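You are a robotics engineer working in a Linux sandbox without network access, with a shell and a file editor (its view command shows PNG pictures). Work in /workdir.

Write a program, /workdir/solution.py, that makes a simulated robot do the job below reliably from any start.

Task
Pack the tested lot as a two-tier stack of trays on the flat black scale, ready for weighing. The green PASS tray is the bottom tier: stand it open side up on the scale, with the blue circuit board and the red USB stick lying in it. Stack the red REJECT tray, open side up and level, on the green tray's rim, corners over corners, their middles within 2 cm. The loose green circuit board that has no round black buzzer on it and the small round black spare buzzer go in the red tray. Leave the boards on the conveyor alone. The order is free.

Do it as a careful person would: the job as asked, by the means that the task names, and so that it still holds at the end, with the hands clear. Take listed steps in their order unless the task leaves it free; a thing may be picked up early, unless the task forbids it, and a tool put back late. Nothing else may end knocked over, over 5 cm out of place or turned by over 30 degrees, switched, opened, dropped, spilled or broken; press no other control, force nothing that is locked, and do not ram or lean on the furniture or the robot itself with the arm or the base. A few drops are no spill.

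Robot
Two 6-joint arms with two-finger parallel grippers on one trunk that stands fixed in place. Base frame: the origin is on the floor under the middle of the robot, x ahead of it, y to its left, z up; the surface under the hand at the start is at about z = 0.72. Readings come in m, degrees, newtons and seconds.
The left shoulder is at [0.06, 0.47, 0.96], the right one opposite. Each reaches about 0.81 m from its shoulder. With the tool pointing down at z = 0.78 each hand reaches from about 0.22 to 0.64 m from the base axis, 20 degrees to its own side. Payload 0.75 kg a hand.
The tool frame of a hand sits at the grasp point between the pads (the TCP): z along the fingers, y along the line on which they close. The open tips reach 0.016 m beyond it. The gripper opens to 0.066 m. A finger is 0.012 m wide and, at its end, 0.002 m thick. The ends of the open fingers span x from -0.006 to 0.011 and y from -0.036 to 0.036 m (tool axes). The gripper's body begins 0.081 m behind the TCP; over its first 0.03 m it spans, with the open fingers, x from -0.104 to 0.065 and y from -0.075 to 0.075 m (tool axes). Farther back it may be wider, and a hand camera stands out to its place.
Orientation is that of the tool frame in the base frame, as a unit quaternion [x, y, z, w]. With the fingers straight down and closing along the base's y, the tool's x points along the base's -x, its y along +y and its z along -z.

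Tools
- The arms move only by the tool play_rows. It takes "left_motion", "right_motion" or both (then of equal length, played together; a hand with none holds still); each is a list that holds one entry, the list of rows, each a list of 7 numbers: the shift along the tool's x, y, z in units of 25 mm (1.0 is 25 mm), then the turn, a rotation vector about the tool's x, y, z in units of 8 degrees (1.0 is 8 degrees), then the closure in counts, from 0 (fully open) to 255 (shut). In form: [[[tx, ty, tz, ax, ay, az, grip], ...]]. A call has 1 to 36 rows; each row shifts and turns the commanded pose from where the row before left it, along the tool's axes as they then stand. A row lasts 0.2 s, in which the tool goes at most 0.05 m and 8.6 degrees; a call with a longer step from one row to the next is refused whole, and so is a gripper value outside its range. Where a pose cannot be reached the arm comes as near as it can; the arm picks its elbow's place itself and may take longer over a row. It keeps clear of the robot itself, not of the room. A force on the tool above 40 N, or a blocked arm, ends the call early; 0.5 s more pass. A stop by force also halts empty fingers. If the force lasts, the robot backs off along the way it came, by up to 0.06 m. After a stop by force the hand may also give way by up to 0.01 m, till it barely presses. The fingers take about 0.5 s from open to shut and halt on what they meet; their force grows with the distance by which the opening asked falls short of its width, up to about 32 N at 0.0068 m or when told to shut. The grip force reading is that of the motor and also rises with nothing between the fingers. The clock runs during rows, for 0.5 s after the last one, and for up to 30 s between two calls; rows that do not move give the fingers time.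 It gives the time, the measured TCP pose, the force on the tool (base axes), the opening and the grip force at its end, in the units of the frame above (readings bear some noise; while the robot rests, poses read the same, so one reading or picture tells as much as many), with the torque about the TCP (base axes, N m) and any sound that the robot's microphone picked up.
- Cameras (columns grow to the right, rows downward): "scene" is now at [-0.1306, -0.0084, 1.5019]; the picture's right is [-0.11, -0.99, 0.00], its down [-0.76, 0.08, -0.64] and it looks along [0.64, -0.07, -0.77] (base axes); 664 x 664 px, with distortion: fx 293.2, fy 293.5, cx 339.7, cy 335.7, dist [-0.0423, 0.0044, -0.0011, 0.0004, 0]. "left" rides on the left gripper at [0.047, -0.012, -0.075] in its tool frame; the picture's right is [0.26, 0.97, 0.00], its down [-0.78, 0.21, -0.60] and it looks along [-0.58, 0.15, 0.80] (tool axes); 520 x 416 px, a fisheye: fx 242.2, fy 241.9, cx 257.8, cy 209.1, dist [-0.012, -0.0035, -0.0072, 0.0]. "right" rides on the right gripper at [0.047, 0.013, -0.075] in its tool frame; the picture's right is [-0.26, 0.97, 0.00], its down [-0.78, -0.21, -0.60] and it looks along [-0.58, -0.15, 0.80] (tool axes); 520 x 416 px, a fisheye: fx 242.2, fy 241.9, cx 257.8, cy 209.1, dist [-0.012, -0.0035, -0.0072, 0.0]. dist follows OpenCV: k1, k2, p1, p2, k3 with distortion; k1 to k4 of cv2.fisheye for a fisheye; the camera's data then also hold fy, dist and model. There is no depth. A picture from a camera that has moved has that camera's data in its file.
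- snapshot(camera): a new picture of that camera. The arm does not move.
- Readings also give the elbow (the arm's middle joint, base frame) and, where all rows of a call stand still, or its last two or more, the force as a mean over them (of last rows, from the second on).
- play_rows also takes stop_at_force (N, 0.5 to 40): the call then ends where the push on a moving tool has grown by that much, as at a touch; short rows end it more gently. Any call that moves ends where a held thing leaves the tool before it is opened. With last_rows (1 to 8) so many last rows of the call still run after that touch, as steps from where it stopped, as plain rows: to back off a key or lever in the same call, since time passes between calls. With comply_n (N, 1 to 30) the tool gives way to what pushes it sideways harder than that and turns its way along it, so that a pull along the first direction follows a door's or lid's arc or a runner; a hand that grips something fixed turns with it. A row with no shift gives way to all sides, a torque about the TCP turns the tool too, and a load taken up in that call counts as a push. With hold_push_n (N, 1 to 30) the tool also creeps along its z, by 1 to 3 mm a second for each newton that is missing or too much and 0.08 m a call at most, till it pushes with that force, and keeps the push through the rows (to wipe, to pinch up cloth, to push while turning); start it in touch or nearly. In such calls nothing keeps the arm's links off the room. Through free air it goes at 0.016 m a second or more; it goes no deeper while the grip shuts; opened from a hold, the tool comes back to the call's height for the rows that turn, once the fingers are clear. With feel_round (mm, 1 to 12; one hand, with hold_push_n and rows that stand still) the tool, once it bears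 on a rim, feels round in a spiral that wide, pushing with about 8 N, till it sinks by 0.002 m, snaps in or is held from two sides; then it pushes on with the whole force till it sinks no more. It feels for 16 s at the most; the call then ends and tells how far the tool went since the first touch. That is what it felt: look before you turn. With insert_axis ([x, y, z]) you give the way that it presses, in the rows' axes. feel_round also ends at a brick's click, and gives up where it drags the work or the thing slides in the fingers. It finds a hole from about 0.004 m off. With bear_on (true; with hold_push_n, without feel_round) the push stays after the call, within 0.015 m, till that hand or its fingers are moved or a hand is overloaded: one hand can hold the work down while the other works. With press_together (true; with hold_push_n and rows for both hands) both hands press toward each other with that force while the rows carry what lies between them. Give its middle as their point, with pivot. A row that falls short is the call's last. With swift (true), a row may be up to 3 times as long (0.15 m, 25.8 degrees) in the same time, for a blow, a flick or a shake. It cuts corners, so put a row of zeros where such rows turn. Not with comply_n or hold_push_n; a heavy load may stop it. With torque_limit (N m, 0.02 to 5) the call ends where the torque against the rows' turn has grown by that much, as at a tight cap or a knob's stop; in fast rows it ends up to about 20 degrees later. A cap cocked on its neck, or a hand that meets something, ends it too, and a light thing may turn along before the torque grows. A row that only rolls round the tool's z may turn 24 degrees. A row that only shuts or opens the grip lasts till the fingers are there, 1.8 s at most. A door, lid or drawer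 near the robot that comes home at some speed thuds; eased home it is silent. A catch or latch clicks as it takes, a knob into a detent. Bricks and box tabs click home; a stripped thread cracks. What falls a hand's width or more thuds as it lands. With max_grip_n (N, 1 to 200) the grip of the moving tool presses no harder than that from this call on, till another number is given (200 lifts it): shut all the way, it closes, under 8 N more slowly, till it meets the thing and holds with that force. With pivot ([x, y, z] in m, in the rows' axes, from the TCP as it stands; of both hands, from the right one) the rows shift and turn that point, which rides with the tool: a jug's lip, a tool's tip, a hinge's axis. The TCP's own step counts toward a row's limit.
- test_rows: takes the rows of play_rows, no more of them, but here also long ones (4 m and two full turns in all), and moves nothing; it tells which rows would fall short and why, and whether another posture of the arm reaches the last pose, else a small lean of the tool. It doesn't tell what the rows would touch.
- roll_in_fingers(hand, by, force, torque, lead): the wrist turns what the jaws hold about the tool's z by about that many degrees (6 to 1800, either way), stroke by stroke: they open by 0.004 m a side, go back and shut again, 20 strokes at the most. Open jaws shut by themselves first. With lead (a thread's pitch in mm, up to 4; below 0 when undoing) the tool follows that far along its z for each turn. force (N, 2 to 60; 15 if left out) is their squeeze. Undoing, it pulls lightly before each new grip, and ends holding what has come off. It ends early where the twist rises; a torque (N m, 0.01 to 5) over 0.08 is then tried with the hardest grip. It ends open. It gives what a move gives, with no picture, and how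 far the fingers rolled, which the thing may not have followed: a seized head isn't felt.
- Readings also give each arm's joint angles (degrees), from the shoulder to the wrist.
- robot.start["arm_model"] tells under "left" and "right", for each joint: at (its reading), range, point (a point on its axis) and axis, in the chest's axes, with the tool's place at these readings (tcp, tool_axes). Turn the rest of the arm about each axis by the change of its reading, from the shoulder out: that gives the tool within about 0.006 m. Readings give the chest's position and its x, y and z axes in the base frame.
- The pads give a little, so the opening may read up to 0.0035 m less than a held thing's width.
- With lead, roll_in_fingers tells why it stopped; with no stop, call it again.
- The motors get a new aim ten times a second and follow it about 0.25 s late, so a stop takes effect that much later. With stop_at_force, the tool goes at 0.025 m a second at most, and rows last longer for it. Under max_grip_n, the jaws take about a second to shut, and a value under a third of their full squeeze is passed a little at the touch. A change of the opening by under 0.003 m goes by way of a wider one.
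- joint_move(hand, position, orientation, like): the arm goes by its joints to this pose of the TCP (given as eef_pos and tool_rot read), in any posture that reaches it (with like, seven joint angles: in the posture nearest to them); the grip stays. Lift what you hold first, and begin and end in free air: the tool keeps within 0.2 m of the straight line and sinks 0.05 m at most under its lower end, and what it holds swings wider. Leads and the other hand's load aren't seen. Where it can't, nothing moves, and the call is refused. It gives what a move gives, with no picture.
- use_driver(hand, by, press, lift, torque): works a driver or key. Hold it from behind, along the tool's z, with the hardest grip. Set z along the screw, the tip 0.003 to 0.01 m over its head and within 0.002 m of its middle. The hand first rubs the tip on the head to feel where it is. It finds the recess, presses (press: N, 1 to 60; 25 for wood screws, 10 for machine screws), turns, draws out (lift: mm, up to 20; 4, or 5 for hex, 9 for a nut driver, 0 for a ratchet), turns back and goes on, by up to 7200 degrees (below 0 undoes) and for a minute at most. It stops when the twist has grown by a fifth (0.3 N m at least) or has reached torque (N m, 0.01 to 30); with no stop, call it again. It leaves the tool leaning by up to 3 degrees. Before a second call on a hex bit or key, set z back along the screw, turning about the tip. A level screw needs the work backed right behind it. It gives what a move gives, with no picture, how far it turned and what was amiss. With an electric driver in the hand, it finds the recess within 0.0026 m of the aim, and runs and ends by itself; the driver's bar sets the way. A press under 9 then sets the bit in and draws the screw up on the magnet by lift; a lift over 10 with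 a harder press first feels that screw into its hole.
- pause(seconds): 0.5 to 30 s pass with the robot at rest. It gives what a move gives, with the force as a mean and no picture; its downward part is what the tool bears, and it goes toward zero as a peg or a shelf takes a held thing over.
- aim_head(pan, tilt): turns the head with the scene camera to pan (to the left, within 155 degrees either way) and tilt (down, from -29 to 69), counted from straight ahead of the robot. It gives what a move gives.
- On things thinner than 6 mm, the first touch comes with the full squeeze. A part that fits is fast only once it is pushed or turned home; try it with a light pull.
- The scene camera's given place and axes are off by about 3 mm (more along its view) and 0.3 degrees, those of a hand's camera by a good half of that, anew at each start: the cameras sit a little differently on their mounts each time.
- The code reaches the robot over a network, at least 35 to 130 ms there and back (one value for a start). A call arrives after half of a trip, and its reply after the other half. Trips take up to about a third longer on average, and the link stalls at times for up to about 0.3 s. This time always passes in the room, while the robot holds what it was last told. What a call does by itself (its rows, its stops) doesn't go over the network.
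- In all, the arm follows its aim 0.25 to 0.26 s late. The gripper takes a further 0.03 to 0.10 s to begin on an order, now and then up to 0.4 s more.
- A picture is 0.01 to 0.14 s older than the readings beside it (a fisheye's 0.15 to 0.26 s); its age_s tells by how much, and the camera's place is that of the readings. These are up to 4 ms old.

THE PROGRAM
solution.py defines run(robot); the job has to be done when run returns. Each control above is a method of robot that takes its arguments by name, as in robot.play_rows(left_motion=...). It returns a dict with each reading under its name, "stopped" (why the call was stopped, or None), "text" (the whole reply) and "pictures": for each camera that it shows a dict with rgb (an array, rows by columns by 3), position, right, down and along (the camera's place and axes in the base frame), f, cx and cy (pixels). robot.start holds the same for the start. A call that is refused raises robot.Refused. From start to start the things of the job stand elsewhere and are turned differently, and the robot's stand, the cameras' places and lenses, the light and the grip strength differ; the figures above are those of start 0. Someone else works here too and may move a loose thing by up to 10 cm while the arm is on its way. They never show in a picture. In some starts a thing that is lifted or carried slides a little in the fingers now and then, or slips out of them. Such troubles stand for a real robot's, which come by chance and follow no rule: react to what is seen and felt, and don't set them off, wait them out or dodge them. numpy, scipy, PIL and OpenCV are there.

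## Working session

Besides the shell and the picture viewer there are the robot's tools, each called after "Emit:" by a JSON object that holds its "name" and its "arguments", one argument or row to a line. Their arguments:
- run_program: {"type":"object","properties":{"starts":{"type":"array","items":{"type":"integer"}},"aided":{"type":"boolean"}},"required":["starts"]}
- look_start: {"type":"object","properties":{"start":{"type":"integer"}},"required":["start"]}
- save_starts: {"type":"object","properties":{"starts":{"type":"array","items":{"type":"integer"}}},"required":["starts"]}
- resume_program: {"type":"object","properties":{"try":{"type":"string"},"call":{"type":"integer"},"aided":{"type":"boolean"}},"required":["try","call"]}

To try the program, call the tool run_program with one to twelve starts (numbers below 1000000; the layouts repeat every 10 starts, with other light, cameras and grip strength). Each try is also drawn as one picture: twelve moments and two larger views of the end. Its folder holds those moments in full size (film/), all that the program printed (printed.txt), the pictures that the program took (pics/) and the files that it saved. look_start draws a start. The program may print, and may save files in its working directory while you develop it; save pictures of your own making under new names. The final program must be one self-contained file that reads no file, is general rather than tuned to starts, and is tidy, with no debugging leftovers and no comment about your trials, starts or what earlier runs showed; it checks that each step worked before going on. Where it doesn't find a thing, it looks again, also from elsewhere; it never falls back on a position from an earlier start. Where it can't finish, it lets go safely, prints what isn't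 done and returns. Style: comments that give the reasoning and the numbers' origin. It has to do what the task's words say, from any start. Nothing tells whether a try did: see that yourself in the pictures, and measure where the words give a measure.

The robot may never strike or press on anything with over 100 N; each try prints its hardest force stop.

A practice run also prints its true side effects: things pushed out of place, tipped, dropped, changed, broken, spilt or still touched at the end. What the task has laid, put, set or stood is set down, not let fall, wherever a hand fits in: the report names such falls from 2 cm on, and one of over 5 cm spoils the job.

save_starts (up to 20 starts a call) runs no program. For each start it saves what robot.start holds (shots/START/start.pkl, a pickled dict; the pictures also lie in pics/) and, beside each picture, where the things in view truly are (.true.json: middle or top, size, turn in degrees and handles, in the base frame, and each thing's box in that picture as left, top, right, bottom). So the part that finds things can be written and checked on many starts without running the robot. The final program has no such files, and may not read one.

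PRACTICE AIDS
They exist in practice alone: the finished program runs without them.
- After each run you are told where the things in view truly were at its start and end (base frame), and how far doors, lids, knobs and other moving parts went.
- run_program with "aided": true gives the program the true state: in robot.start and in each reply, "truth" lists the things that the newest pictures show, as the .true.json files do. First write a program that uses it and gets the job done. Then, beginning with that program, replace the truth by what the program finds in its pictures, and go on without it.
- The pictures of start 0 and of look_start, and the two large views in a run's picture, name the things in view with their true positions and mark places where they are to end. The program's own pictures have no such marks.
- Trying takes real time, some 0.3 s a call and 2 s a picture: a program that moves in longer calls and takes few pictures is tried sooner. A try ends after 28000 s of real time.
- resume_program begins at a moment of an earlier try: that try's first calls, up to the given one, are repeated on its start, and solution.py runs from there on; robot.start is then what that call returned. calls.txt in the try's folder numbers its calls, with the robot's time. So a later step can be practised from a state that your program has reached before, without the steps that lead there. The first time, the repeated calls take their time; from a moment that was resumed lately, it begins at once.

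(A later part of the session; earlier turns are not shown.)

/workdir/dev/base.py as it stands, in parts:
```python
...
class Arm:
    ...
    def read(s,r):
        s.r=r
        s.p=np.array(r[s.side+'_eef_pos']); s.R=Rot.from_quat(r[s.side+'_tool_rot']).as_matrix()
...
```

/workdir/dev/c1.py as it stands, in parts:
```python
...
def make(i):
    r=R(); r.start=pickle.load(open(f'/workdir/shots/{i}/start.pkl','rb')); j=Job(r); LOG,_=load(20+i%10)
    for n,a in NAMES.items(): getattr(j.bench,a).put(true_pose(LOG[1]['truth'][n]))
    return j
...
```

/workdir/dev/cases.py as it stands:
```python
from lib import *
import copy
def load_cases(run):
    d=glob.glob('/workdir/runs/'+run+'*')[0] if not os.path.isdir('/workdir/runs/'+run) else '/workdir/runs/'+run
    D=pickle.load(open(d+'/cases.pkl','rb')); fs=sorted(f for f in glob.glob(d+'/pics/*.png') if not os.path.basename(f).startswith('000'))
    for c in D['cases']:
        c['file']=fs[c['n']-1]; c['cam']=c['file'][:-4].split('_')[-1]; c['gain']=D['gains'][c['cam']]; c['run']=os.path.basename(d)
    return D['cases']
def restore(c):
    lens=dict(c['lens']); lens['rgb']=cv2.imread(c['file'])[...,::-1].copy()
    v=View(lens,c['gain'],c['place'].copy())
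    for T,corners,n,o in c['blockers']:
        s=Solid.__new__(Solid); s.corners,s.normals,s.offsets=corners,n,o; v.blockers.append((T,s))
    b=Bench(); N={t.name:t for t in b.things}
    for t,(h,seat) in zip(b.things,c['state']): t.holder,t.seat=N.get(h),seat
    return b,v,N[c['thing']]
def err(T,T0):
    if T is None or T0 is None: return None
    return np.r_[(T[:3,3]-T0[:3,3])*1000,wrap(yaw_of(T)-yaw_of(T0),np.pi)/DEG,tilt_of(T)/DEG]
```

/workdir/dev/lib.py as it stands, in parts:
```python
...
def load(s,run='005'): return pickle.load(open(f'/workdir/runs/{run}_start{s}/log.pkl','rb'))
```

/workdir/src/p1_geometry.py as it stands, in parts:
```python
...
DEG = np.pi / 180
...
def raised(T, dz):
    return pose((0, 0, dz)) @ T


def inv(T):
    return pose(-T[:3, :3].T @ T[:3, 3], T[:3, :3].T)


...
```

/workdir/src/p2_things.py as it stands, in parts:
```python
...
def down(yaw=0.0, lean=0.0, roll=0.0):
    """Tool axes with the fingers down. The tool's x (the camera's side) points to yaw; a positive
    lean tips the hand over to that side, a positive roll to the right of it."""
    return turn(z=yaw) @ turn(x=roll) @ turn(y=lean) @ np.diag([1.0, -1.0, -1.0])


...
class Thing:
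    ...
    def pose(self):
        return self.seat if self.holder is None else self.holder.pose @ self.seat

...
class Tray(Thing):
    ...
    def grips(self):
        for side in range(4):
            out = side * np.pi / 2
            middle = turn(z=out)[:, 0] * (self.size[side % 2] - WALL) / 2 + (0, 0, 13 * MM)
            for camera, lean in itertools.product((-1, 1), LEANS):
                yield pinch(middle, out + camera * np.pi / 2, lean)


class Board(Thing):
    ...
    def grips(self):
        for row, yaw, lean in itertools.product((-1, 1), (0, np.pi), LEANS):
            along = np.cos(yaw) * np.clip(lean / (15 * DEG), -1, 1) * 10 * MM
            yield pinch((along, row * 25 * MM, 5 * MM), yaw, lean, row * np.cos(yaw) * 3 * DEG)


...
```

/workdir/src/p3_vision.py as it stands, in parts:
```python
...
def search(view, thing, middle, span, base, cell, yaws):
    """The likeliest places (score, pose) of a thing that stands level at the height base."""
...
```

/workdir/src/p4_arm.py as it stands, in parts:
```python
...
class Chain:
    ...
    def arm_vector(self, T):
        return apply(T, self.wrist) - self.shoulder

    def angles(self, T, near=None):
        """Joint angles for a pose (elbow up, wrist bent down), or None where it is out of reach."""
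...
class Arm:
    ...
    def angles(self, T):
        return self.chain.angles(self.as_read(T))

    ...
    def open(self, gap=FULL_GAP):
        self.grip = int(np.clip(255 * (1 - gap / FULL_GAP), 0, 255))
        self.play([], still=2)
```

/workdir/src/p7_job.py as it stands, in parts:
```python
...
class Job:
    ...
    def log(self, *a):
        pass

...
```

View /workdir/v/a.png

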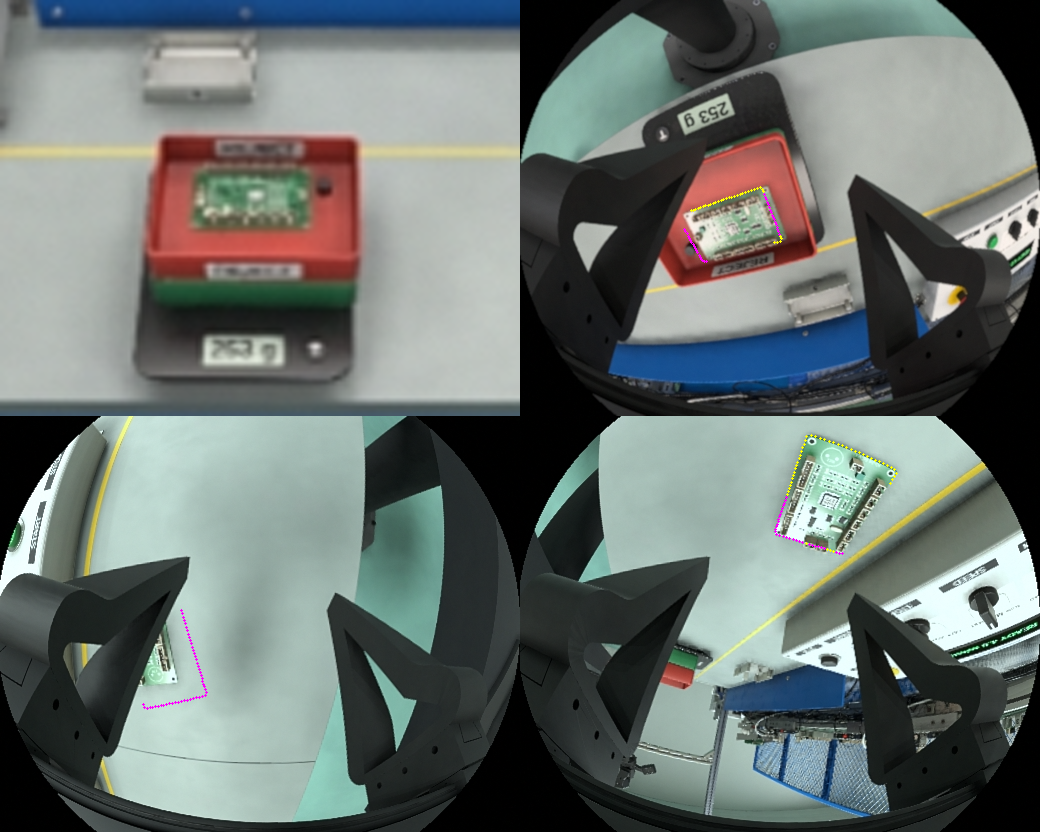

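```bash
cd /workdir/dev && cat > t1.py <<'E'
from cases import *
from c1 import make
j=make(2)
print('links',[np.linalg.norm(a-b).round(4) for a,b in zip(j.arms[0].chain.points[1:],j.arms[0].chain.points[2:])])
for run,calls in [('011_start42',(220,)),('011_start55',(130,)),('011_start43',(64,)),('011_start53',(51,))]:
    for c in load_cases(run):
        if c['call'] in calls and c['cam']!='scene':
            a=j.arms[c['cam']=='right']; T=c['place']@inv(a.mount); q=a.chain.angles(T); print(run,c['call'],T[:3,3]*1000,'len %.3f'%np.linalg.norm(a.chain.arm_vector(T)),None if q is None else q/DEG); break
# tray grips near the trunk
j=make(3); a=j.arms[0]; t=j.bench.green
for g in t.grips():
    if abs(g[1,3]-.0585)<1e-3 and abs(np.arcsin(-g[2,0])/DEG+7)<1:
        for h in (0,.035,.07,.13):
            T=raised(t.pose@g,h); q=a.angles(T); print(T[:3,3]*1000,T[:3,0],None if q is None else q/DEG)
print(pickle.load(open('/workdir/shots/3/start.pkl','rb'))['arm_model']['left']['range'])
E
python3 t1.py; sed -n 60,72p ../runs/011_start43/calls.txt
```

```text
links [np.float64(0.3059), np.float64(0.2), np.float64(0.1001), np.float64(0.1047)]
011_start42 220 [355.4 -90.4 854.6] len 0.600 [ 59.4  62.3  27.4   9.1  78.9 -30. ]
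011_start55 130 [350.9 -59.3 821.2] len 0.590 [ 59.   60.   37.5   6.9  77.8 -31.5]
011_start43 64 [336.7 198.1 862.1] len 0.421 [ 43.3  19.5 103.2   2.7  63.3   7.2]
011_start53 51 [297.7 178.7 854. ] len 0.441 [ 52.1  24.8  97.9  -2.5  73.7 -21.8]
[236.5 230.3 749.6] [0.2 1.  0.1] [ 57.1  23.1 128.7  -9.4  33.3 -38.9]
[236.5 230.3 784.6] [0.2 1.  0.1] [ 57.1  16.8 128.6  -8.1  39.7 -40.5]
[236.5 230.3 819.6] [0.2 1.  0.1] [ 57.1  11.  127.6  -7.1  46.4 -41.8]
[236.5 230.3 879.6] [0.2 1.  0.1] [ 57.1   2.6 124.   -6.   58.3 -43.5]
[237.9 236.  749.6] [-0.2 -1.   0.1] [ 48.9  19.8 136.2  16.5  20.7 109.5]
[237.9 236.  784.6] [-0.2 -1.   0.1] [ 48.9  12.7 136.1  12.5  27.7 113.9]
[237.9 236.  819.6] [-0.2 -1.   0.1] [ 48.9   6.2 135.   10.1  35.1 116.8]
[237.9 236.  879.6] [-0.2 -1.   0.1] [ 48.9  -3.1 131.1   7.8  48.2 119.8]
[[-175.0, 175.0], [-104.0, 70.0], [0.0, 0.0], [2.0, 178.0], [-175.0, 175.0], [-105.0, 126.0], [-175.0, 175.0]]
60 136.0 s play_rows
61 136.0 s snapshot
62 153.0 s play_rows
63 154.4 s play_rows
64 154.5 s snapshot
65 158.4 s play_rows
66 160.2 s play_rows
67 161.2 s play_rows
68 162.1 s joint_move
69 163.8 s play_rows
70 168.4 s play_rows
71 168.5 s snapshot
72 187.6 s play_rows
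```

```bash
cd /workdir && cat > solution.py <<'E'
def run(robot):
    s=robot.start
    print(s["text"][:900])
    print(robot.test_rows(left_motion=[[[0,0,1,0,0,0,0],[0,0,1,0,0,0,0]]])["text"][:900])
E
```

```text
(no output)
```

Emit:
{"name": "resume_program", "arguments": {
  "try": "011_start43",
  "call": 67
}}

```text
start 43: the program ran to its end; ended at 161 s after 1 calls; force stops 0; side effects: none; picture: runs/012_start43/film.png
truly, at the start (base frame, m): pass tray middle [0.294, 0.219, 0.737], turned 76.0 degrees; kitchen scale pan top [0.378, 0.023, 0.738], turned -90.0 degrees; circuit board middle [0.45, 0.228, 0.727], turned 155.0 degrees; pass tray top [0.294, 0.219, 0.723], turned 76.0 degrees; usb stick middle [0.375, -0.301, 0.724], turned 65.0 degrees; reject tray middle [0.3, -0.158, 0.737], turned -90.0 degrees; circuit board without a buzzer middle [0.392, 0.421, 0.726], turned -134.0 degrees; reject tray top [0.3, -0.158, 0.723], turned -90.0 degrees; spare buzzer middle [0.562, -0.117, 0.725], turned 48.0 degrees; black stop button middle [0.55, 0.28, 0.779], slid to -0.0 (shut 0.0, open 0.005); green start button middle [0.55, 0.34, 0.779], slid to -0.0 (shut 0.0, open 0.005); station selector middle [0.55, 0.405, 0.784], turned to 60.0 degrees (shut 0.0, open 120.0); red emergency stop middle [0.645, 0.285, 0.799], slid to 0.0 (shut 0.0, open 0.008); kitchen scale tare button middle [0.274, -0.032, 0.739], slid to -0.0 (shut 0.0, open 0.002); kitchen scale middle [0.36, 0.023, 0.729], turned -90.0 degrees; speed dial middle [0.55, 0.475, 0.784], turned to 60.0 degrees (shut 0.0, open 120.0)
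truly, at the end (base frame, m): pass tray middle [0.296, 0.208, 0.737], turned 77.0 degrees; kitchen scale pan top [0.378, 0.023, 0.738], turned -90.0 degrees; circuit board middle [0.45, 0.228, 0.727], turned 155.0 degrees; pass tray top [0.296, 0.208, 0.723], turned 77.0 degrees; usb stick middle [0.375, -0.301, 0.724], turned 65.0 degrees; reject tray middle [0.3, -0.158, 0.737], turned -90.0 degrees; circuit board without a buzzer middle [0.392, 0.421, 0.726], turned -134.0 degrees; reject tray top [0.3, -0.158, 0.723], turned -90.0 degrees; spare buzzer middle [0.326, -0.205, 0.729], turned -12.0 degrees; kitchen scale middle [0.36, 0.023, 0.729], turned -90.0 degrees; kitchen scale tare button middle [0.274, -0.032, 0.739], slid to -0.0 (shut 0.0, open 0.002); black stop button middle [0.55, 0.28, 0.779], slid to -0.0 (shut 0.0, open 0.005); green start button middle [0.55, 0.34, 0.779], slid to -0.0 (shut 0.0, open 0.005); station selector middle [0.55, 0.405, 0.784], turned to 60.0 degrees (shut 0.0, open 120.0); number five board carrier middle [0.58, 0.073, 0.733], turned 0.0 degrees; speed dial middle [0.55, 0.475, 0.784], turned to 60.0 degrees (shut 0.0, open 120.0)
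truly, parts that move: black stop button slides from 0 (shut) to 5 (open) mm: -0 at the start, -0 to -0 on the way, -0 at the end; green start button slides from 0 (shut) to 5 (open) mm: -0 at the start, -0 to -0 on the way, -0 at the end; station selector turns from 0 (shut) to 120 (open) degrees: 60 at the start, 60 to 60 on the way, 60 at the end; red emergency stop slides from 0 (shut) to 8 (open) mm: 0 at the start, 0 to 0 on the way, 0 at the end; kitchen scale tare button slides from 0 (shut) to 2 (open) mm: -0 at the start, -0 to -0 on the way, -0 at the end; speed dial turns from 0 (shut) to 120 (open) degrees: 60 at the start, 60 to 60 on the way, 60 at the end; direction switch turns from 0 (shut) to 90 (open) degrees: 90 at the start, 90 to 90 on the way, 90 at the end; main switch turns from 0 (shut) to 90 (open) degrees: 90 at the start, 90 to 90 on the way, 90 at the end
t: 160.5
left_eef_pos: [0.2338, 0.2189, 0.8107]
left_tool_rot: [0.759, 0.651, 0.02, -0.015]
left_force: [3.1, -3.2, 6.6]
left_wrist_torque: [0.28, 0.26, 0.08]
left_finger_gap: 0.0656
left_finger_force: 0.0
left_joint angles: [56.7, 12.0, 0.0, 128.2, -3.2, 41.9, -39.7]
left_elbow: [0.126, 0.3682, 1.2401]
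left hand out of reach, approached as far as the arm can: row 2 (row 2: the arm would meet the robot's body; short by 0.013 m and 0.0 degrees)
right_eef_pos: [0.2925, -0.3748, 0.988]
right_tool_rot: [-0.002, 1.0, -0.006, -0.018]
right_force: [-0.8, -1.7, -1.3]
right_wrist_torque: [0.18, -0.25, -0.01]
right_finger_gap: 0.0658
right_finger_force: 0.0
right_joint angles: [22.2, -17.1, 0.0, 121.9, 0.1, 77.4, 22.0]
right_elbow: [0.0312, -0.4841, 1.2639]
left joints allow a turn about the tool's z of: [0.0, -20.0]
chest position: [-0.0001, -0.0002, 0.9599]
chest axes: [[1.0, 0.0, 0.0], [0.0, 1.
left hand would fall short: row 1, 2 (row 1: the arm would meet the robot's body; short by 0.025 m and 0.0 degrees; no clear posture reaches the last pose from here; it does with the tool turned by [2.0, 15.0, 1.0] degrees about the base axes)
```

```bash
cd /workdir && cat src/p1_geometry.py src/p2_things.py > solution.py && cat >> solution.py <<'E'
def run(robot):
    s=robot.start
    for side,sg in (('left',1),('right',-1)):
        A=pose(s[side+'_eef_pos'],Rotation.from_quat(s[side+'_tool_rot']).as_matrix())
        def ok(B):
            H=B.copy(); H[:3,3]=(0.38,B[1,3],0.95); M=B.copy(); M[0,3]=.38
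            rows=[]; P=A
            for Q in (H,M,B):
                L=inv(P)@Q; rows.append([*(L[:3,3]/.025),*(Rotation.from_matrix(L[:3,:3]).as_rotvec()/(8*DEG)),0]); P=Q
            t=robot.test_rows(**{side+'_motion':[np.array(rows,float).tolist()]})['text']
            return t
        import re
        for yaw in (90,0) if side=='left' else (270,):
          for y in (0.0,0.12,0.24,0.36):
            out=[]
            for z in (0.74,0.78,0.81,0.84,0.88):
                t=ok(pose((0.12,sg*y,z),down(yaw*DEG,7*DEG*0)))
                m=re.search(r'row 3: ([^;]*); short by ([\d.]+)',t)
                out.append('%s%.0f'%('B' if 'body' in m[1] else '?',120+1000*float(m[2])) if m else ('ok' if 'fall short' not in t else t[20:70]))
            print(side,yaw,y,*out)
E
```

```text
(no output)
```

Emit:
{"name": "resume_program", "arguments": {
  "try": "011_start43",
  "call": 5
}}

```text
start 43: the program ran to its end; ended at 14 s after 60 calls; force stops 0; side effects: none; picture: runs/013_start43/film.png
truly, at the start (base frame, m): pass tray middle [0.294, 0.219, 0.737], turned 76.0 degrees; kitchen scale pan top [0.378, 0.023, 0.738], turned -90.0 degrees; circuit board middle [0.45, 0.228, 0.727], turned 155.0 degrees; pass tray top [0.294, 0.219, 0.723], turned 76.0 degrees; usb stick middle [0.375, -0.301, 0.724], turned 65.0 degrees; reject tray middle [0.3, -0.158, 0.737], turned -90.0 degrees; circuit board without a buzzer middle [0.392, 0.421, 0.726], turned -134.0 degrees; reject tray top [0.3, -0.158, 0.723], turned -90.0 degrees; spare buzzer middle [0.562, -0.117, 0.725], turned 48.0 degrees; black stop button middle [0.55, 0.28, 0.779], slid to -0.0 (shut 0.0, open 0.005); green start button middle [0.55, 0.34, 0.779], slid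 to -0.0 (shut 0.0, open 0.005); station selector middle [0.55, 0.405, 0.784], turned to 60.0 degrees (shut 0.0, open 120.0); red emergency stop middle [0.645, 0.285, 0.799], slid to 0.0 (shut 0.0, open 0.008); kitchen scale tare button middle [0.274, -0.032, 0.739], slid to -0.0 (shut 0.0, open 0.002); kitchen scale middle [0.36, 0.023, 0.729], turned -90.0 degrees; speed dial middle [0.55, 0.475, 0.784], turned to 60.0 degrees (shut 0.0, open 120.0)
truly, at the end (base frame, m): pass tray middle [0.294, 0.219, 0.737], turned 76.0 degrees; kitchen scale pan top [0.378, 0.023, 0.738], turned -90.0 degrees; circuit board middle [0.45, 0.228, 0.727], turned 155.0 degrees; pass tray top [0.294, 0.219, 0.723], turned 76.0 degrees; usb stick middle [0.375, -0.301, 0.724], turned 65.0 degrees; reject tray middle [0.3, -0.158, 0.737], turned -90.0 degrees; circuit board without a buzzer middle [0.392, 0.421, 0.726], turned -134.0 degrees; reject tray top [0.3, -0.158, 0.723], turned -90.0 degrees; speed dial middle [0.55, 0.475, 0.784], turned to 60.0 degrees (shut 0.0, open 120.0); station selector middle [0.55, 0.405, 0.784], turned to 60.0 degrees (shut 0.0, open 120.0); direction switch middle [0.55, 0.545, 0.784], turned to 90.0 degrees (shut 0.0, open 90.0); green start button middle [0.55, 0.34, 0.779], slid to -0.0 (shut 0.0, open 0.005); black stop button middle [0.55, 0.28, 0.779], slid to -0.0 (shut 0.0, open 0.005); main switch middle [0.55, 0.615, 0.784], turned to 90.0 degrees (shut 0.0, open 90.0); kitchen scale tare button middle [0.274, -0.032, 0.739], slid to -0.0 (shut 0.0, open 0.002); red emergency stop middle [0.645, 0.285, 0.799], slid to 0.0 (shut 0.0, open 0.008)
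truly, parts that move: black stop button slides from 0 (shut) to 5 (open) mm: -0 at the start, -0 to -0 on the way, -0 at the end; green start button slides from 0 (shut) to 5 (open) mm: -0 at the start, -0 to -0 on the way, -0 at the end; station selector turns from 0 (shut) to 120 (open) degrees: 60 at the start, 60 to 60 on the way, 60 at the end; red emergency stop slides from 0 (shut) to 8 (open) mm: 0 at the start, 0 to 0 on the way, 0 at the end; kitchen scale tare button slides from 0 (shut) to 2 (open) mm: -0 at the start, -0 to -0 on the way, -0 at the end; speed dial turns from 0 (shut) to 120 (open) degrees: 60 at the start, 60 to 60 on the way, 60 at the end; direction switch turns from 0 (shut) to 90 (open) degrees: 90 at the start, 90 to 90 on the way, 90 at the end; main switch turns from 0 (shut) to 90 (open) degrees: 90 at the start, 90 to 90 on the way, 90 at the end
left 90 0.0 B253 B235 B226 B214 ok
left 90 0.12 B253 B235 B226 B212 ok
left 90 0.24 B251 B234 B226 B212 ok
left 90 0.36 B251 B234 B225 B211 B136
left 0 0.0  short: row 1, 2, 3 (row 1: joint 6 at its end (1   short: row 1, 2, 3 (row 1: joint 6 at its end (1   short: row 1, 2, 3 (row 1: joint 6 at its end (1   short: row 1, 2, 3 (row 1: joint 6 at its end (1   short: row 1, 2, 3 (row 1: joint 6 at its end (1 
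left 0 0.12  short: row 1, 2, 3 (row 1: joint 6 at its end (1   short: row 1, 2, 3 (row 1: joint 6 at its end (1   short: row 1, 2, 3 (row 1: joint 6 at its end (1   short: row 1, 2, 3 (row 1: joint 6 at its end (1   short: row 1, 2, 3 (row 1: joint 6 at its end (1 
left 0 0.24  short: row 1, 2, 3 (row 1: joint 6 at its end (1   short: row 1, 2, 3 (row 1: joint 6 at its end (1   short: row 1, 2, 3 (row 1: joint 6 at its end (1   short: row 1, 2, 3 (row 1: joint 6 at its end (1   short: row 1, 2, 3 (row 1: joint 6 at its end (1 
left 0 0.36  short: row 1, 2, 3 (row 1: joint 6 at its end (1   short: row 1, 2, 3 (row 1: joint 6 at its end (1   short: row 1, 2, 3 (row 1: joint 6 at its end (1   short: row 1, 2, 3 (row 1: joint 6 at its end (1   short: row 1, 2, 3 (row 1: joint 6 at its end (1 
right 270 0.0 B249 B231 B222 B208 ok
right 270 0.12 B249 B231 B222 B208 ok
right 270 0.24 B249 B231 B222 B208 ok
right 270 0.36 B249 B231 B222 B210 ok
```

```bash
cd /workdir && cat > dev/t2.py <<'E'
import re,glob,sys,numpy as np
np.set_printoptions(precision=1,suppress=True,linewidth=200)
O={}
for f in sorted(glob.glob('/workdir/runs/%s_*/log.txt'%sys.argv[1])):
    L=open(f).read().split('\n'); what=None; st=[]
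    for l in L:
        m=re.search(r'PLAN (.*?) (left|right)',l)
        if m: what=m[1]; ph='pick'
        if 'picked' in l: ph='lay'
        m=re.search(r'over (\S+) hand-goal \[(.*?)\]',l)
        if m:
            v=[float(x) for x in m[2].split()]; O.setdefault((what,ph),[]).append([float(m[1]),v[2]-float(m[1]),np.hypot(v[0],v[1])]); t=True
        m=re.search(r'stack off \[(.*?)\]',l)
        if m and 'touch' in prev: st.append('(%s)'%','.join('%.0f'%float(x) for x in m[1].split()[:3]))
        if 'STACKED' in l: print(f.split('/')[-2][-7:],*st,re.sub(' +',' ',l.split('true')[1]))
        if 'refit' not in l: prev=l
for k,v in O.items():
    v=np.array(v); print(k,len(v),'over',np.percentile(v[:,0],[0,50,100]),'relax',np.percentile(v[:,1],[0,50,100]),'xy',np.percentile(v[:,2],[50,100]))
E
python3 dev/t2.py 011
```

```text
start42 (4,4,2) (0,-1,0)  [ 2. 2. 35. -1.] tilt 0
start43 (-0,0,-0)  [ 1. -1. 35. 0.] tilt 0
start50 (1,2,-0)  [-0.9 2. 35. 0. ] tilt 0
start51 (1,4,5) (-1,-3,0)  [ 3. -0.9 35. 0. ] tilt 0
start52 (0,0,2)  [ 0. 0. 35. 0.] tilt 0
start53 (1,2,2)  [ 3.1 -2.9 35. 0. ] tilt 0
start54 (2,1,0)  [ 1. 1. 35. 0.] tilt 0
start55 (0,0,0)  [-0. 1. 35. 0.] tilt 0
start56 (-0,1,4) (-3,-3,3) (8,9,3) (-1,-1,1)  [-1. 1. 35. 0.] tilt 0
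start57 (0,1,-1)  [ 1. -1. 35. 1.] tilt 0
start58 (-1,2,1)  [ 2. 1. 35. 0.] tilt 0
start59 (-0,0,-0)  [-1. -0. 35. 0.] tilt 0
('buzzer', 'pick') 12 over [-4.7  2.1 11. ] relax [-2.5  0.2  2.4] xy [1.6 5.6]
('buzzer', 'lay') 12 over [-5.5 -0.7  2.3] relax [0.  0.4 0.8] xy [2.6 6.4]
('green tray', 'lay') 12 over [-6.9  0.6  2.7] relax [0.  0.4 2.4] xy [1.9 2.7]
('USB stick', 'pick') 12 over [ 1.4  4.7 10.6] relax [0.  0.2 1.6] xy [1.4 4.9]
('USB stick', 'lay') 12 over [-3.3  0.2  5.7] relax [-0.1  0.4  3.5] xy [2.3 5.3]
('blue board', 'pick') 13 over [-0.3  4.3  5.7] relax [-1.3  0.4  1.3] xy [2.4 3.6]
('blue board', 'lay') 13 over [-3.2  1.   5.4] relax [-0.2  0.3  2.7] xy [2. 6.]
('red tray', 'lay') 17 over [-1.4  0.2  1.4] relax [-1.9  0.3  5. ] xy [1.3 8.5]
('green board', 'pick') 15 over [ 0.5  2.  10.7] relax [-0.1  0.4  1.2] xy [2.2 6.2]
('green board', 'lay') 12 over [-4.8  0.2  3.9] relax [-0.3  0.5  3.9] xy [1.8 4.8]
```

```bash
cd /workdir && ls && wc -l src/*.py dev/h.py && cat mk.sh && cat src/p1_geometry.py src/p2_things.py
```

```text
__pycache__
dev
mk.sh
pics
runs
shots
solution.py
src
src_old1
src_old2
start0
tools_show.py
v
  104 src/p1_geometry.py
  168 src/p2_things.py
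  196 src/p3_vision.py
  261 src/p4_arm.py
  157 src/p5_bench.py
  122 src/p6_plan.py
  281 src/p7_job.py
   93 dev/h.py
 1382 total
#!/bin/sh
cd /workdir; if [ "$1" = dev ]; then cat src/p*.py dev/h.py > solution.py; else cat src/p*.py > solution.py; fi; python3 -m py_compile solution.py
import collections
import contextlib
import copy
import itertools

import cv2
import numpy as np
from scipy import fft
from scipy.spatial import ConvexHull
from scipy.spatial.transform import Rotation

MM = 0.001
DEG = np.pi / 180


# ---------------------------------------------------------------- geometry

def pose(p=(0, 0, 0), R=None):
    T = np.eye(4)
    T[:3, 3] = p
    if R is not None:
        T[:3, :3] = R
    return T


def turn(x=0.0, y=0.0, z=0.0):
    """Rotation matrix of a rotation vector."""
    return cv2.Rodrigues(np.array([x, y, z], float))[0]


def flat(x, y, z, yaw=0.0):
    return pose((x, y, z), turn(z=yaw))


def raised(T, dz):
    return pose((0, 0, dz)) @ T


def inv(T):
    return pose(-T[:3, :3].T @ T[:3, 3], T[:3, :3].T)


def apply(T, points):
    return np.asarray(points, float) @ T[:3, :3].T + T[:3, 3]


def minus(A, B):
    """Shift and turn (base axes) that take pose B to pose A."""
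    return np.r_[A[:3, 3] - B[:3, 3], Rotation.from_matrix(A[:3, :3] @ B[:3, :3].T).as_rotvec()]


def plus(T, d):
    return pose(T[:3, 3] + d[:3], turn(*d[3:]) @ T[:3, :3])


def yaw_of(T):
    return np.arctan2(T[1, 0], T[0, 0])


def tilt_of(T):
    return np.arccos(np.clip(T[2, 2], -1, 1))


def levelled(T, z=None):
    return flat(T[0, 3], T[1, 3], T[2, 3] if z is None else z, yaw_of(T))


def wrap(angle, period=2 * np.pi):
    return (angle + period / 2) % period - period / 2


def apart(A, B):
    return np.linalg.norm(A[:2, 3] - B[:2, 3])


def between(some, others):
    """The least gap between two sets of balls (x, y, z, radius)."""
    return (np.linalg.norm(some[:, None, :3] - others[:, :3], axis=-1) - some[:, None, 3] - others[:, 3]).min()


def orthonormal(M):
    u, _, vt = np.linalg.svd(np.asarray(M, float))
    return u @ vt


def box(low, high):
    return np.array(list(itertools.product(*zip(low, high))), float)


class Solid:
    """A convex body, to ask what it hides from a camera."""

    def __init__(self, corners, margin=0.0):
        self.corners = corners
        planes = np.unique(ConvexHull(corners).equations.round(6), axis=0)
        self.normals, self.offsets = planes[:, :3], planes[:, 3] - margin

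    def hides(self, eye, points):
        start = self.normals @ eye + self.offsets
        rate = self.normals @ (points - eye).T
        t = -start[:, None] / np.where(np.abs(rate) < 1e-9, 1e-9, rate)
        enter = np.where(rate < 0, t, 0).max(0)
        leave = np.where(rate >= 0, t, 1).min(0)
        return enter < np.minimum(leave, 1)


# ---------------------------------------------------------------- things

TABLE = 0.72
WALL = 3 * MM
LEANS = np.array([0, 7, -7, 14, -14, 21, -21, 28, -28, 35, -35, 42]) * DEG


def down(yaw=0.0, lean=0.0, roll=0.0):
    """Tool axes with the fingers down. The tool's x (the camera's side) points to yaw; a positive
    lean tips the hand over to that side, a positive roll to the right of it."""
    return turn(z=yaw) @ turn(x=roll) @ turn(y=lean) @ np.diag([1.0, -1.0, -1.0])


def pinch(point, yaw, lean, roll=0.0):
    """The hand's pose when the lowest corner of its finger tips is level with point."""
    tips = pose(np.add(point, (0, 0, 7 * MM * abs(np.sin(lean)))), down(yaw, lean, roll))
    return tips @ pose((-1 * MM, 0, -16 * MM))


class Thing:
    """A thing of the job. Its frame: middle of the underside, x along its length, z up."""

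    corner, pitch = 2 * MM, 2 * MM
    cell, ring = 1.5 * MM, 4 * MM
    slack, band = 3 * MM, np.inf
    fussy, bare, faint = 0.5, 0.4, 0.15
    parts = ()

    def __init__(self, name, colour, size, outline_z=None):
        self.name, self.colour = name, colour
        self.size = np.array(size) * MM
        self.outline_z = np.array(outline_z or (0, size[2])) * MM
        self.corners = box(self.size * [-.5, -.5, 0], self.size * [.5, .5, 1])
        self.rim = self.edge()
        self.holder, self.seat = None, None

    @property
    def pose(self):
        return self.seat if self.holder is None else self.holder.pose @ self.seat

    def put(self, T, holder=None):
        self.holder, self.seat = holder, T if holder is None else inv(holder.pose) @ T

    def turned_like(self, T, like):
        """T, or T turned end for end, whichever is nearer to like."""
        return T if like is None or T[:3, 0] @ like[:3, 0] >= 0 else T @ flat(0, 0, 0, np.pi)

    def trust(self, share):
        return share ** 1.5

    def blocks(self):
        """Boxes (low and high corner) that a hand must keep out of."""
        return [(self.corners[0], self.corners[-1])]

    def covers(self, point, margin=0.0):
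        return (np.abs(apply(inv(self.pose), point)[:2]) < self.size[:2] / 2 + margin).all()

    def edge(self):
        half = self.size[:2] / 2
        points, normals = [], []
        for axis, sign in itertools.product((0, 1), (-1, 1)):
            n, t = np.eye(3)[axis] * sign, np.eye(3)[1 - axis]
            span = half[1 - axis] - self.corner
            for s in np.linspace(-span, span, int(2 * span / self.pitch) + 2):
                points.append(n * half[axis] + t * s)
                normals.append(n)
        return np.array(points), np.array(normals)

    def outline(self, eye):
        """Points on the silhouette seen from eye, with their outward normals."""
        points, normals = self.rim[0].copy(), self.rim[1]
        points[:, 2] = np.where(((eye - points) * normals).sum(1) > 0, *self.outline_z)
        return points, normals

    def stencil(self, yaw, slant, cell, ring):
        """Masks of the silhouette and of a ring round it, as seen on the plane at half height."""
        n = int((np.linalg.norm(self.size) * 0.7 + 2 * ring) / cell)

        def drawn(points):
            flatly = (points @ turn(z=yaw).T)[:, :2] + np.outer(points[:, 2] - self.outline_z.mean(), slant)
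            hull = cv2.convexHull(np.int32(np.round((flatly[:, ::-1] / cell + n) * 16)))
            return cv2.fillConvexPoly(np.zeros((2 * n + 1, 2 * n + 1), np.uint8), hull, 1, shift=4)

        points = self.rim[0]
        inside = drawn(np.vstack([points + (0, 0, z) for z in self.outline_z]))
        distance = cv2.distanceTransform(1 - inside, cv2.DIST_L2, 5) * cell
        around = (distance > ring / 2) & (distance < ring * 1.5)
        depth = (cv2.distanceTransform(inside, cv2.DIST_L2, 5) - 0.5) * cell
        inside &= (depth > ring / 6) & (depth < self.band)
        for part in self.parts:
            inside &= 1 - drawn(part.corners)
        return np.float32(inside), np.float32(around)


class Scale(Thing):
    corner, pitch = 22 * MM, 6 * MM
    cell, ring = 4 * MM, 8 * MM
    slack, band = 12 * MM, 17 * MM
    faint = 0.08

    def trust(self, share):
        return share ** 3


class Tray(Thing):
    corner, pitch = 7 * MM, 5 * MM
    cell, ring = 3 * MM, 8 * MM
    slack, band = 15 * MM, 20 * MM
    opening, thickness = 34 * MM, (0.5 * MM, 6 * MM)

    def blocks(self):
        low, high = self.corners[0], self.corners[-1]
        return [wall for axis in np.eye(3, dtype=bool)[:2] for wall in
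                ((low, np.where(axis, low + WALL, high)), (np.where(axis, high - WALL, low), high))]

    def grips(self):
        for side in range(4):
            out = side * np.pi / 2
            middle = turn(z=out)[:, 0] * (self.size[side % 2] - WALL) / 2 + (0, 0, 13 * MM)
            for camera, lean in itertools.product((-1, 1), LEANS):
                yield pinch(middle, out + camera * np.pi / 2, lean)


class Board(Thing):
    corner, pitch = 2 * MM, 3 * MM
    cell, ring = 2 * MM, 4 * MM
    slack = 4 * MM
    parts = [Solid(box((-38 * MM, s * 22 * MM, 5 * MM), (38 * MM, s * 28 * MM, 12 * MM))) for s in (-1, 1)]
    opening, thickness = 24 * MM, (2.5 * MM, 10 * MM)

    def grips(self):
        for row, yaw, lean in itertools.product((-1, 1), (0, np.pi), LEANS):
            along = np.cos(yaw) * np.clip(lean / (15 * DEG), -1, 1) * 10 * MM
            yield pinch((along, row * 25 * MM, 5 * MM), yaw, lean, row * np.cos(yaw) * 3 * DEG)


class Stick(Thing):
    opening, thickness = 36 * MM, (6 * MM, 21 * MM)

    def blocks(self):
        return [(self.corners[0] - (14 * MM, 0, 0), self.corners[-1] + (14 * MM, 0, 0))]

    def grips(self):
        for yaw, lean in itertools.product((0, np.pi), LEANS):
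            yield pinch((0, 0, 0), yaw, lean)


class Buzzer(Thing):
    cell, ring = 1 * MM, 4 * MM
    fussy, bare, faint = 2.0, 0.8, 0.12
    opening, thickness = 30 * MM, (7 * MM, 15 * MM)

    def grips(self):
        for yaw, lean in itertools.product(np.arange(0, 360, 30) * DEG, LEANS):
            yield pinch((0, 0, 0), yaw, lean)

    def trust(self, share):
        return 0.5 + 0.5 * share

    def turned_like(self, T, like):
        return T if like is None else pose(T[:3, 3], like[:3, :3])

    def edge(self):
        angles = np.arange(0, 360, 15) * DEG
        normals = np.column_stack([np.cos(angles), np.sin(angles), 0 * angles])
        return normals * self.size[0] / 2, normals
```

```bash
cd /workdir && cat src/p3_vision.py
```

```text
# ---------------------------------------------------------------- pictures

def finger_solids(gap, margin):
    wedge = [(-7, 0, 18), (8, 0, 18), (-7, 3, 18), (8, 3, 18), (21, 5, -39), (21, 23, -39),
             (-28, 7, -58), (-28, 28, -58)]
    base = box((-22, 6, -85), (27, 30, -40))
    return [Solid((np.array(part) * MM + (0, gap / 2, 0)) * (1, side, 1), margin)
            for part in (wedge, base) for side in (-1, 1)]


def white_balance(picture):
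    pixels = picture["rgb"].reshape(-1, 3).astype(float)
    level = pixels.mean(1)
    grey = (level > 70) & (level < 235) & (np.ptp(pixels, axis=1) < 0.2 * level)
    return 160 / np.median(pixels[grey], axis=0) if grey.sum() > 1000 else np.ones(3)


class View:
    """One picture with its lens, its place and what stands in its way."""

    def __init__(self, picture, gain=None, place=None):
        self.lens = picture
        axes = np.column_stack([picture[k] for k in ("right", "down", "along")])
        self.place = pose(picture["position"], orthonormal(axes)) if place is None else place
        self.blockers = []
        self.rgb = picture["rgb"].astype(np.float32)
        if gain is not None:
            self.rgb *= np.float32(gain)
        self.maps = {}

    def project(self, points):
        x, y, z = np.moveaxis(apply(inv(self.place), points), -1, 0)
        lens, k = self.lens, self.lens["dist"]
        r = np.hypot(x, y) + 1e-12
        angle = np.arctan2(r, z)
        if lens["model"] == "fisheye":
            a2 = np.minimum(angle, 1.3) ** 2
            s = angle * (1 + a2 * (k[0] + a2 * (k[1] + a2 * (k[2] + a2 * k[3])))) / r
            u, v = x * s, y * s
        else:
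            s = np.tan(np.minimum(angle, 1.1)) / r
            a, b = x * s, y * s
            r2 = a * a + b * b
            s = 1 + r2 * (k[0] + r2 * (k[1] + r2 * k[4]))
            u = a * s + 2 * k[2] * a * b + k[3] * (r2 + 2 * a * a)
            v = b * s + k[2] * (r2 + 2 * b * b) + 2 * k[3] * a * b
        return np.stack([lens["f"] * u + lens["cx"], lens["fy"] * v + lens["cy"]], -1)

    def shows(self, points):
        uv = self.project(points)
        h, w = self.rgb.shape[:2]
        ok = (uv > 3).all(-1) & (uv < (w - 4, h - 4)).all(-1)
        if self.lens["model"] == "fisheye":
            ok &= np.linalg.norm(uv - (self.lens["cx"], self.lens["cy"]), axis=-1) < 0.48 * w
        for place, solid in self.blockers:
            back = inv(place)
            ok[ok] = ~solid.hides(apply(back, self.place[:3, 3]), apply(back, points[ok]))
        return ok

    def map(self, colour):
        if colour not in self.maps:
            r, g, b = np.moveaxis(self.rgb, -1, 0)
            self.maps[colour] = {"red": lambda: r - np.maximum(g, b),
                                 "green": lambda: np.minimum(g - r, 1.3 * (g - b)),
                                 "blue": lambda: b - (r + g) / 2,
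                                 "dark": lambda: -50 * np.log(self.rgb.max(-1) + 0.7 * np.ptp(self.rgb, axis=-1) + 10)}[colour]()
        return self.maps[colour]

    @staticmethod
    def sample(image, uv):
        uv = uv.astype(np.float32)
        return cv2.remap(image, uv[..., 0], uv[..., 1], cv2.INTER_LINEAR, borderMode=cv2.BORDER_REPLICATE)


COARSE_TURNS, FINE_TURNS = np.arange(0, 180, 15) * DEG, np.array([0, -5, 5, -10, 10, -15, 15]) * DEG
SURELY = {"red": (12, 40), "green": (6, 22), "blue": (8, 30), "dark": (-15, 65)}


def search(view, thing, middle, span, base, cell, yaws):
    """The likeliest places (score, pose) of a thing that stands level at the height base."""
    z, eye = base + thing.outline_z.mean(), view.place[:3, 3]
    yaws = yaws[:1] if isinstance(thing, Buzzer) else yaws
    ring = max(thing.ring, 2.2 * np.linalg.norm(np.r_[middle, z] - eye) / view.lens["f"])
    stencils = [thing.stencil(yaw, (middle - eye[:2]) / (eye[2] - z), cell, ring) for yaw in yaws]
    n = len(stencils[0][0]) // 2
    xs, ys = (m + cell * np.arange(-k - n, k + n + 1) for m, k in zip(middle, np.ceil(span / cell)))
    grid = np.stack(np.meshgrid(xs, ys, [z], indexing="ij"), -1)[:, :, 0]
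    valid = np.float32(view.shows(grid))
    low, high = SURELY[thing.colour]
    image = view.sample(view.map(thing.colour), view.project(grid))
    if thing.colour == "dark" and valid.any():
        image -= np.percentile(image[valid > 0], 35)
    image = np.clip((image - low) / (high - low), 0, 1) * valid
    shape = [fft.next_fast_len(k, True) for k in valid.shape]
    spectra = fft.rfft2(np.stack([valid, image, image ** 2]), shape)

    def means(mask, layers):
        product = spectra[:layers] * fft.rfft2(mask / mask.sum(), shape).conj()
        return fft.irfft2(product, shape)[:, :len(xs) - 2 * n, :len(ys) - 2 * n]

    scores = []
    for inside, outside in stencils:
        (shown, colour), (free, around, square) = means(inside, 2), means(outside, 3)
        around, square = around / np.maximum(free, 0.05), square / np.maximum(free, 0.05)
        spread = np.sqrt(np.maximum(square - around ** 2, 0))
        scores.append((colour / np.maximum(shown, 0.6) - around - thing.fussy * spread) * np.minimum(free / thing.bare, 1))
    best, centres, places = np.max(scores, axis=0), grid[n:-n, n:-n, :2], []
    for _ in range(3):
        at = np.unravel_index(best.argmax(), best.shape)
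        places.append((best[at], flat(*centres[at], base, yaws[np.argmax([s[at] for s in scores])])))
        best[np.linalg.norm(centres - centres[at], axis=-1) < thing.size[0]] = -1
    return places


def search_near(view, thing, T, span):
    return search(view, thing, T[:2, 3], np.full(2, span), T[2, 3], thing.cell, yaw_of(T) + FINE_TURNS)[0]


def find_edges(view, thing, T, reach):
    """Search across each visible outline point for the place where the thing's colour ends."""
    eye = apply(inv(T), view.place[:3, 3])
    points, normals = thing.outline(eye)
    seen = view.shows(apply(T, points))
    for part in thing.parts:
        seen &= ~part.hides(eye, points)
    points, normals = points[seen], normals[seen]
    tangents = np.cross((0, 0, 1), normals)
    if len(points) < 4:
        return None
    uv, ahead, out = (view.project(apply(T, points + d * MM)) for d in (0, tangents, normals))
    along = (ahead - uv) / np.linalg.norm(ahead - uv, axis=1, keepdims=True)
    across = along[:, ::-1] * (1, -1)
    across *= np.sign(((out - uv) * across).sum(1, keepdims=True))
    steps = np.arange(-reach - 3, reach + 3.1, 0.5)
    line = uv[:, None] + across[:, None] * steps[:, None]
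    profile = np.mean([view.sample(view.map(thing.colour), line + along[:, None] * s)
                       for s in (-1.5, -0.5, 0.5, 1.5)], axis=0)
    taps = np.arange(-6, 7)
    kernel = -taps * np.exp(-taps ** 2 / 8.0)
    fall = cv2.filter2D(profile, -1, np.float32(kernel / kernel[:6].sum())[None])[:, 5:-5]
    steps = steps[5:-5]
    peak = (fall[:, 1:-1] >= fall[:, :-2]) & (fall[:, 1:-1] >= fall[:, 2:])
    best = 1 + np.argmax(peak * fall[:, 1:-1] * (1 - 0.5 * (steps[1:-1] / reach) ** 2), axis=1)
    rows = np.arange(len(points))
    a, b, c = fall[rows, best - 1], fall[rows, best], fall[rows, best + 1]
    offset = steps[best] + 0.25 * np.clip((a - c) / np.minimum(a - 2 * b + c, -1e-6), -1, 1)
    weight = np.clip((b - 4) / 8, 0, 1) * peak[rows, best - 1]
    return points, across, uv + across * offset[:, None], weight


class Fit:
    def __init__(self, T=None, good=(), spread=None):
        self.pose, self.spread = T, spread
        self.shown, self.count = len(good), int(np.sum(good))
        self.share = self.count / max(self.shown, 1)


def fit_outline(view, thing, guess, sigma):
    """Pose at which the thing's outline lies on the colour edges (robust Gauss-Newton)."""
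    T, prior = guess, np.diag(1 / np.square(sigma))
    pixels = thing.slack * view.lens["f"] / np.linalg.norm(guess[:3, 3] - view.place[:3, 3])
    for reach in np.geomspace(max(pixels, 2.5), 2.5, 5):
        edges = find_edges(view, thing, T, reach)
        if edges is None:
            return Fit()
        points, across, found, weight = edges

        def misfit(U):
            return ((view.project(apply(U, points)) - found) * across).sum(1)

        for scale in np.geomspace(reach / 2, max(reach / 6, 0.5), 4):
            r = misfit(T)
            J = np.column_stack([(misfit(plus(T, d)) - r) / 1e-5 for d in np.eye(6) * 1e-5])
            w = weight / (1 + (r / scale) ** 2) ** 2 / (2 * scale) ** 2
            H = J.T @ (J * w[:, None]) + prior
            T = plus(T, -np.linalg.solve(H, J.T @ (w * r) + prior @ minus(T, guess)))
    good = (np.abs(misfit(T)) < 1.2) & (weight > 0.3)
    fit = Fit(T, good, np.sqrt(np.diag(np.linalg.inv(H))))
    fit.debug = (points, found, good, misfit(T))
    return fit


def find(view, thing, middle, span, base, sigma):
    """Fits of the thing within span of middle, the likeliest first."""
    known = [] if thing.seat is None else [levelled(thing.pose, base)]
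    peaks = search(view, thing, np.array(middle), np.array(span), base, 2 * thing.cell, COARSE_TURNS)
    fits = []
    for guess in known + [T @ flat(0, 0, 0, yaw) for score, T in peaks if score > 0.03 for yaw in (0, np.pi / 2)]:
        score, near = search_near(view, thing, guess, 10 * thing.cell)
        fit = max((fit_outline(view, thing, T, sigma) for T in (near, guess)), key=lambda fit: fit.count * fit.share)
        fit.score = score * thing.trust(fit.share)
        if fit.score > thing.faint and fit.share > 0.45:
            fits.append(fit)
    return sorted(fits, key=lambda fit: -fit.score * (1 + 0.5 * any(apart(fit.pose, K) < 25 * MM for K in known)))
```

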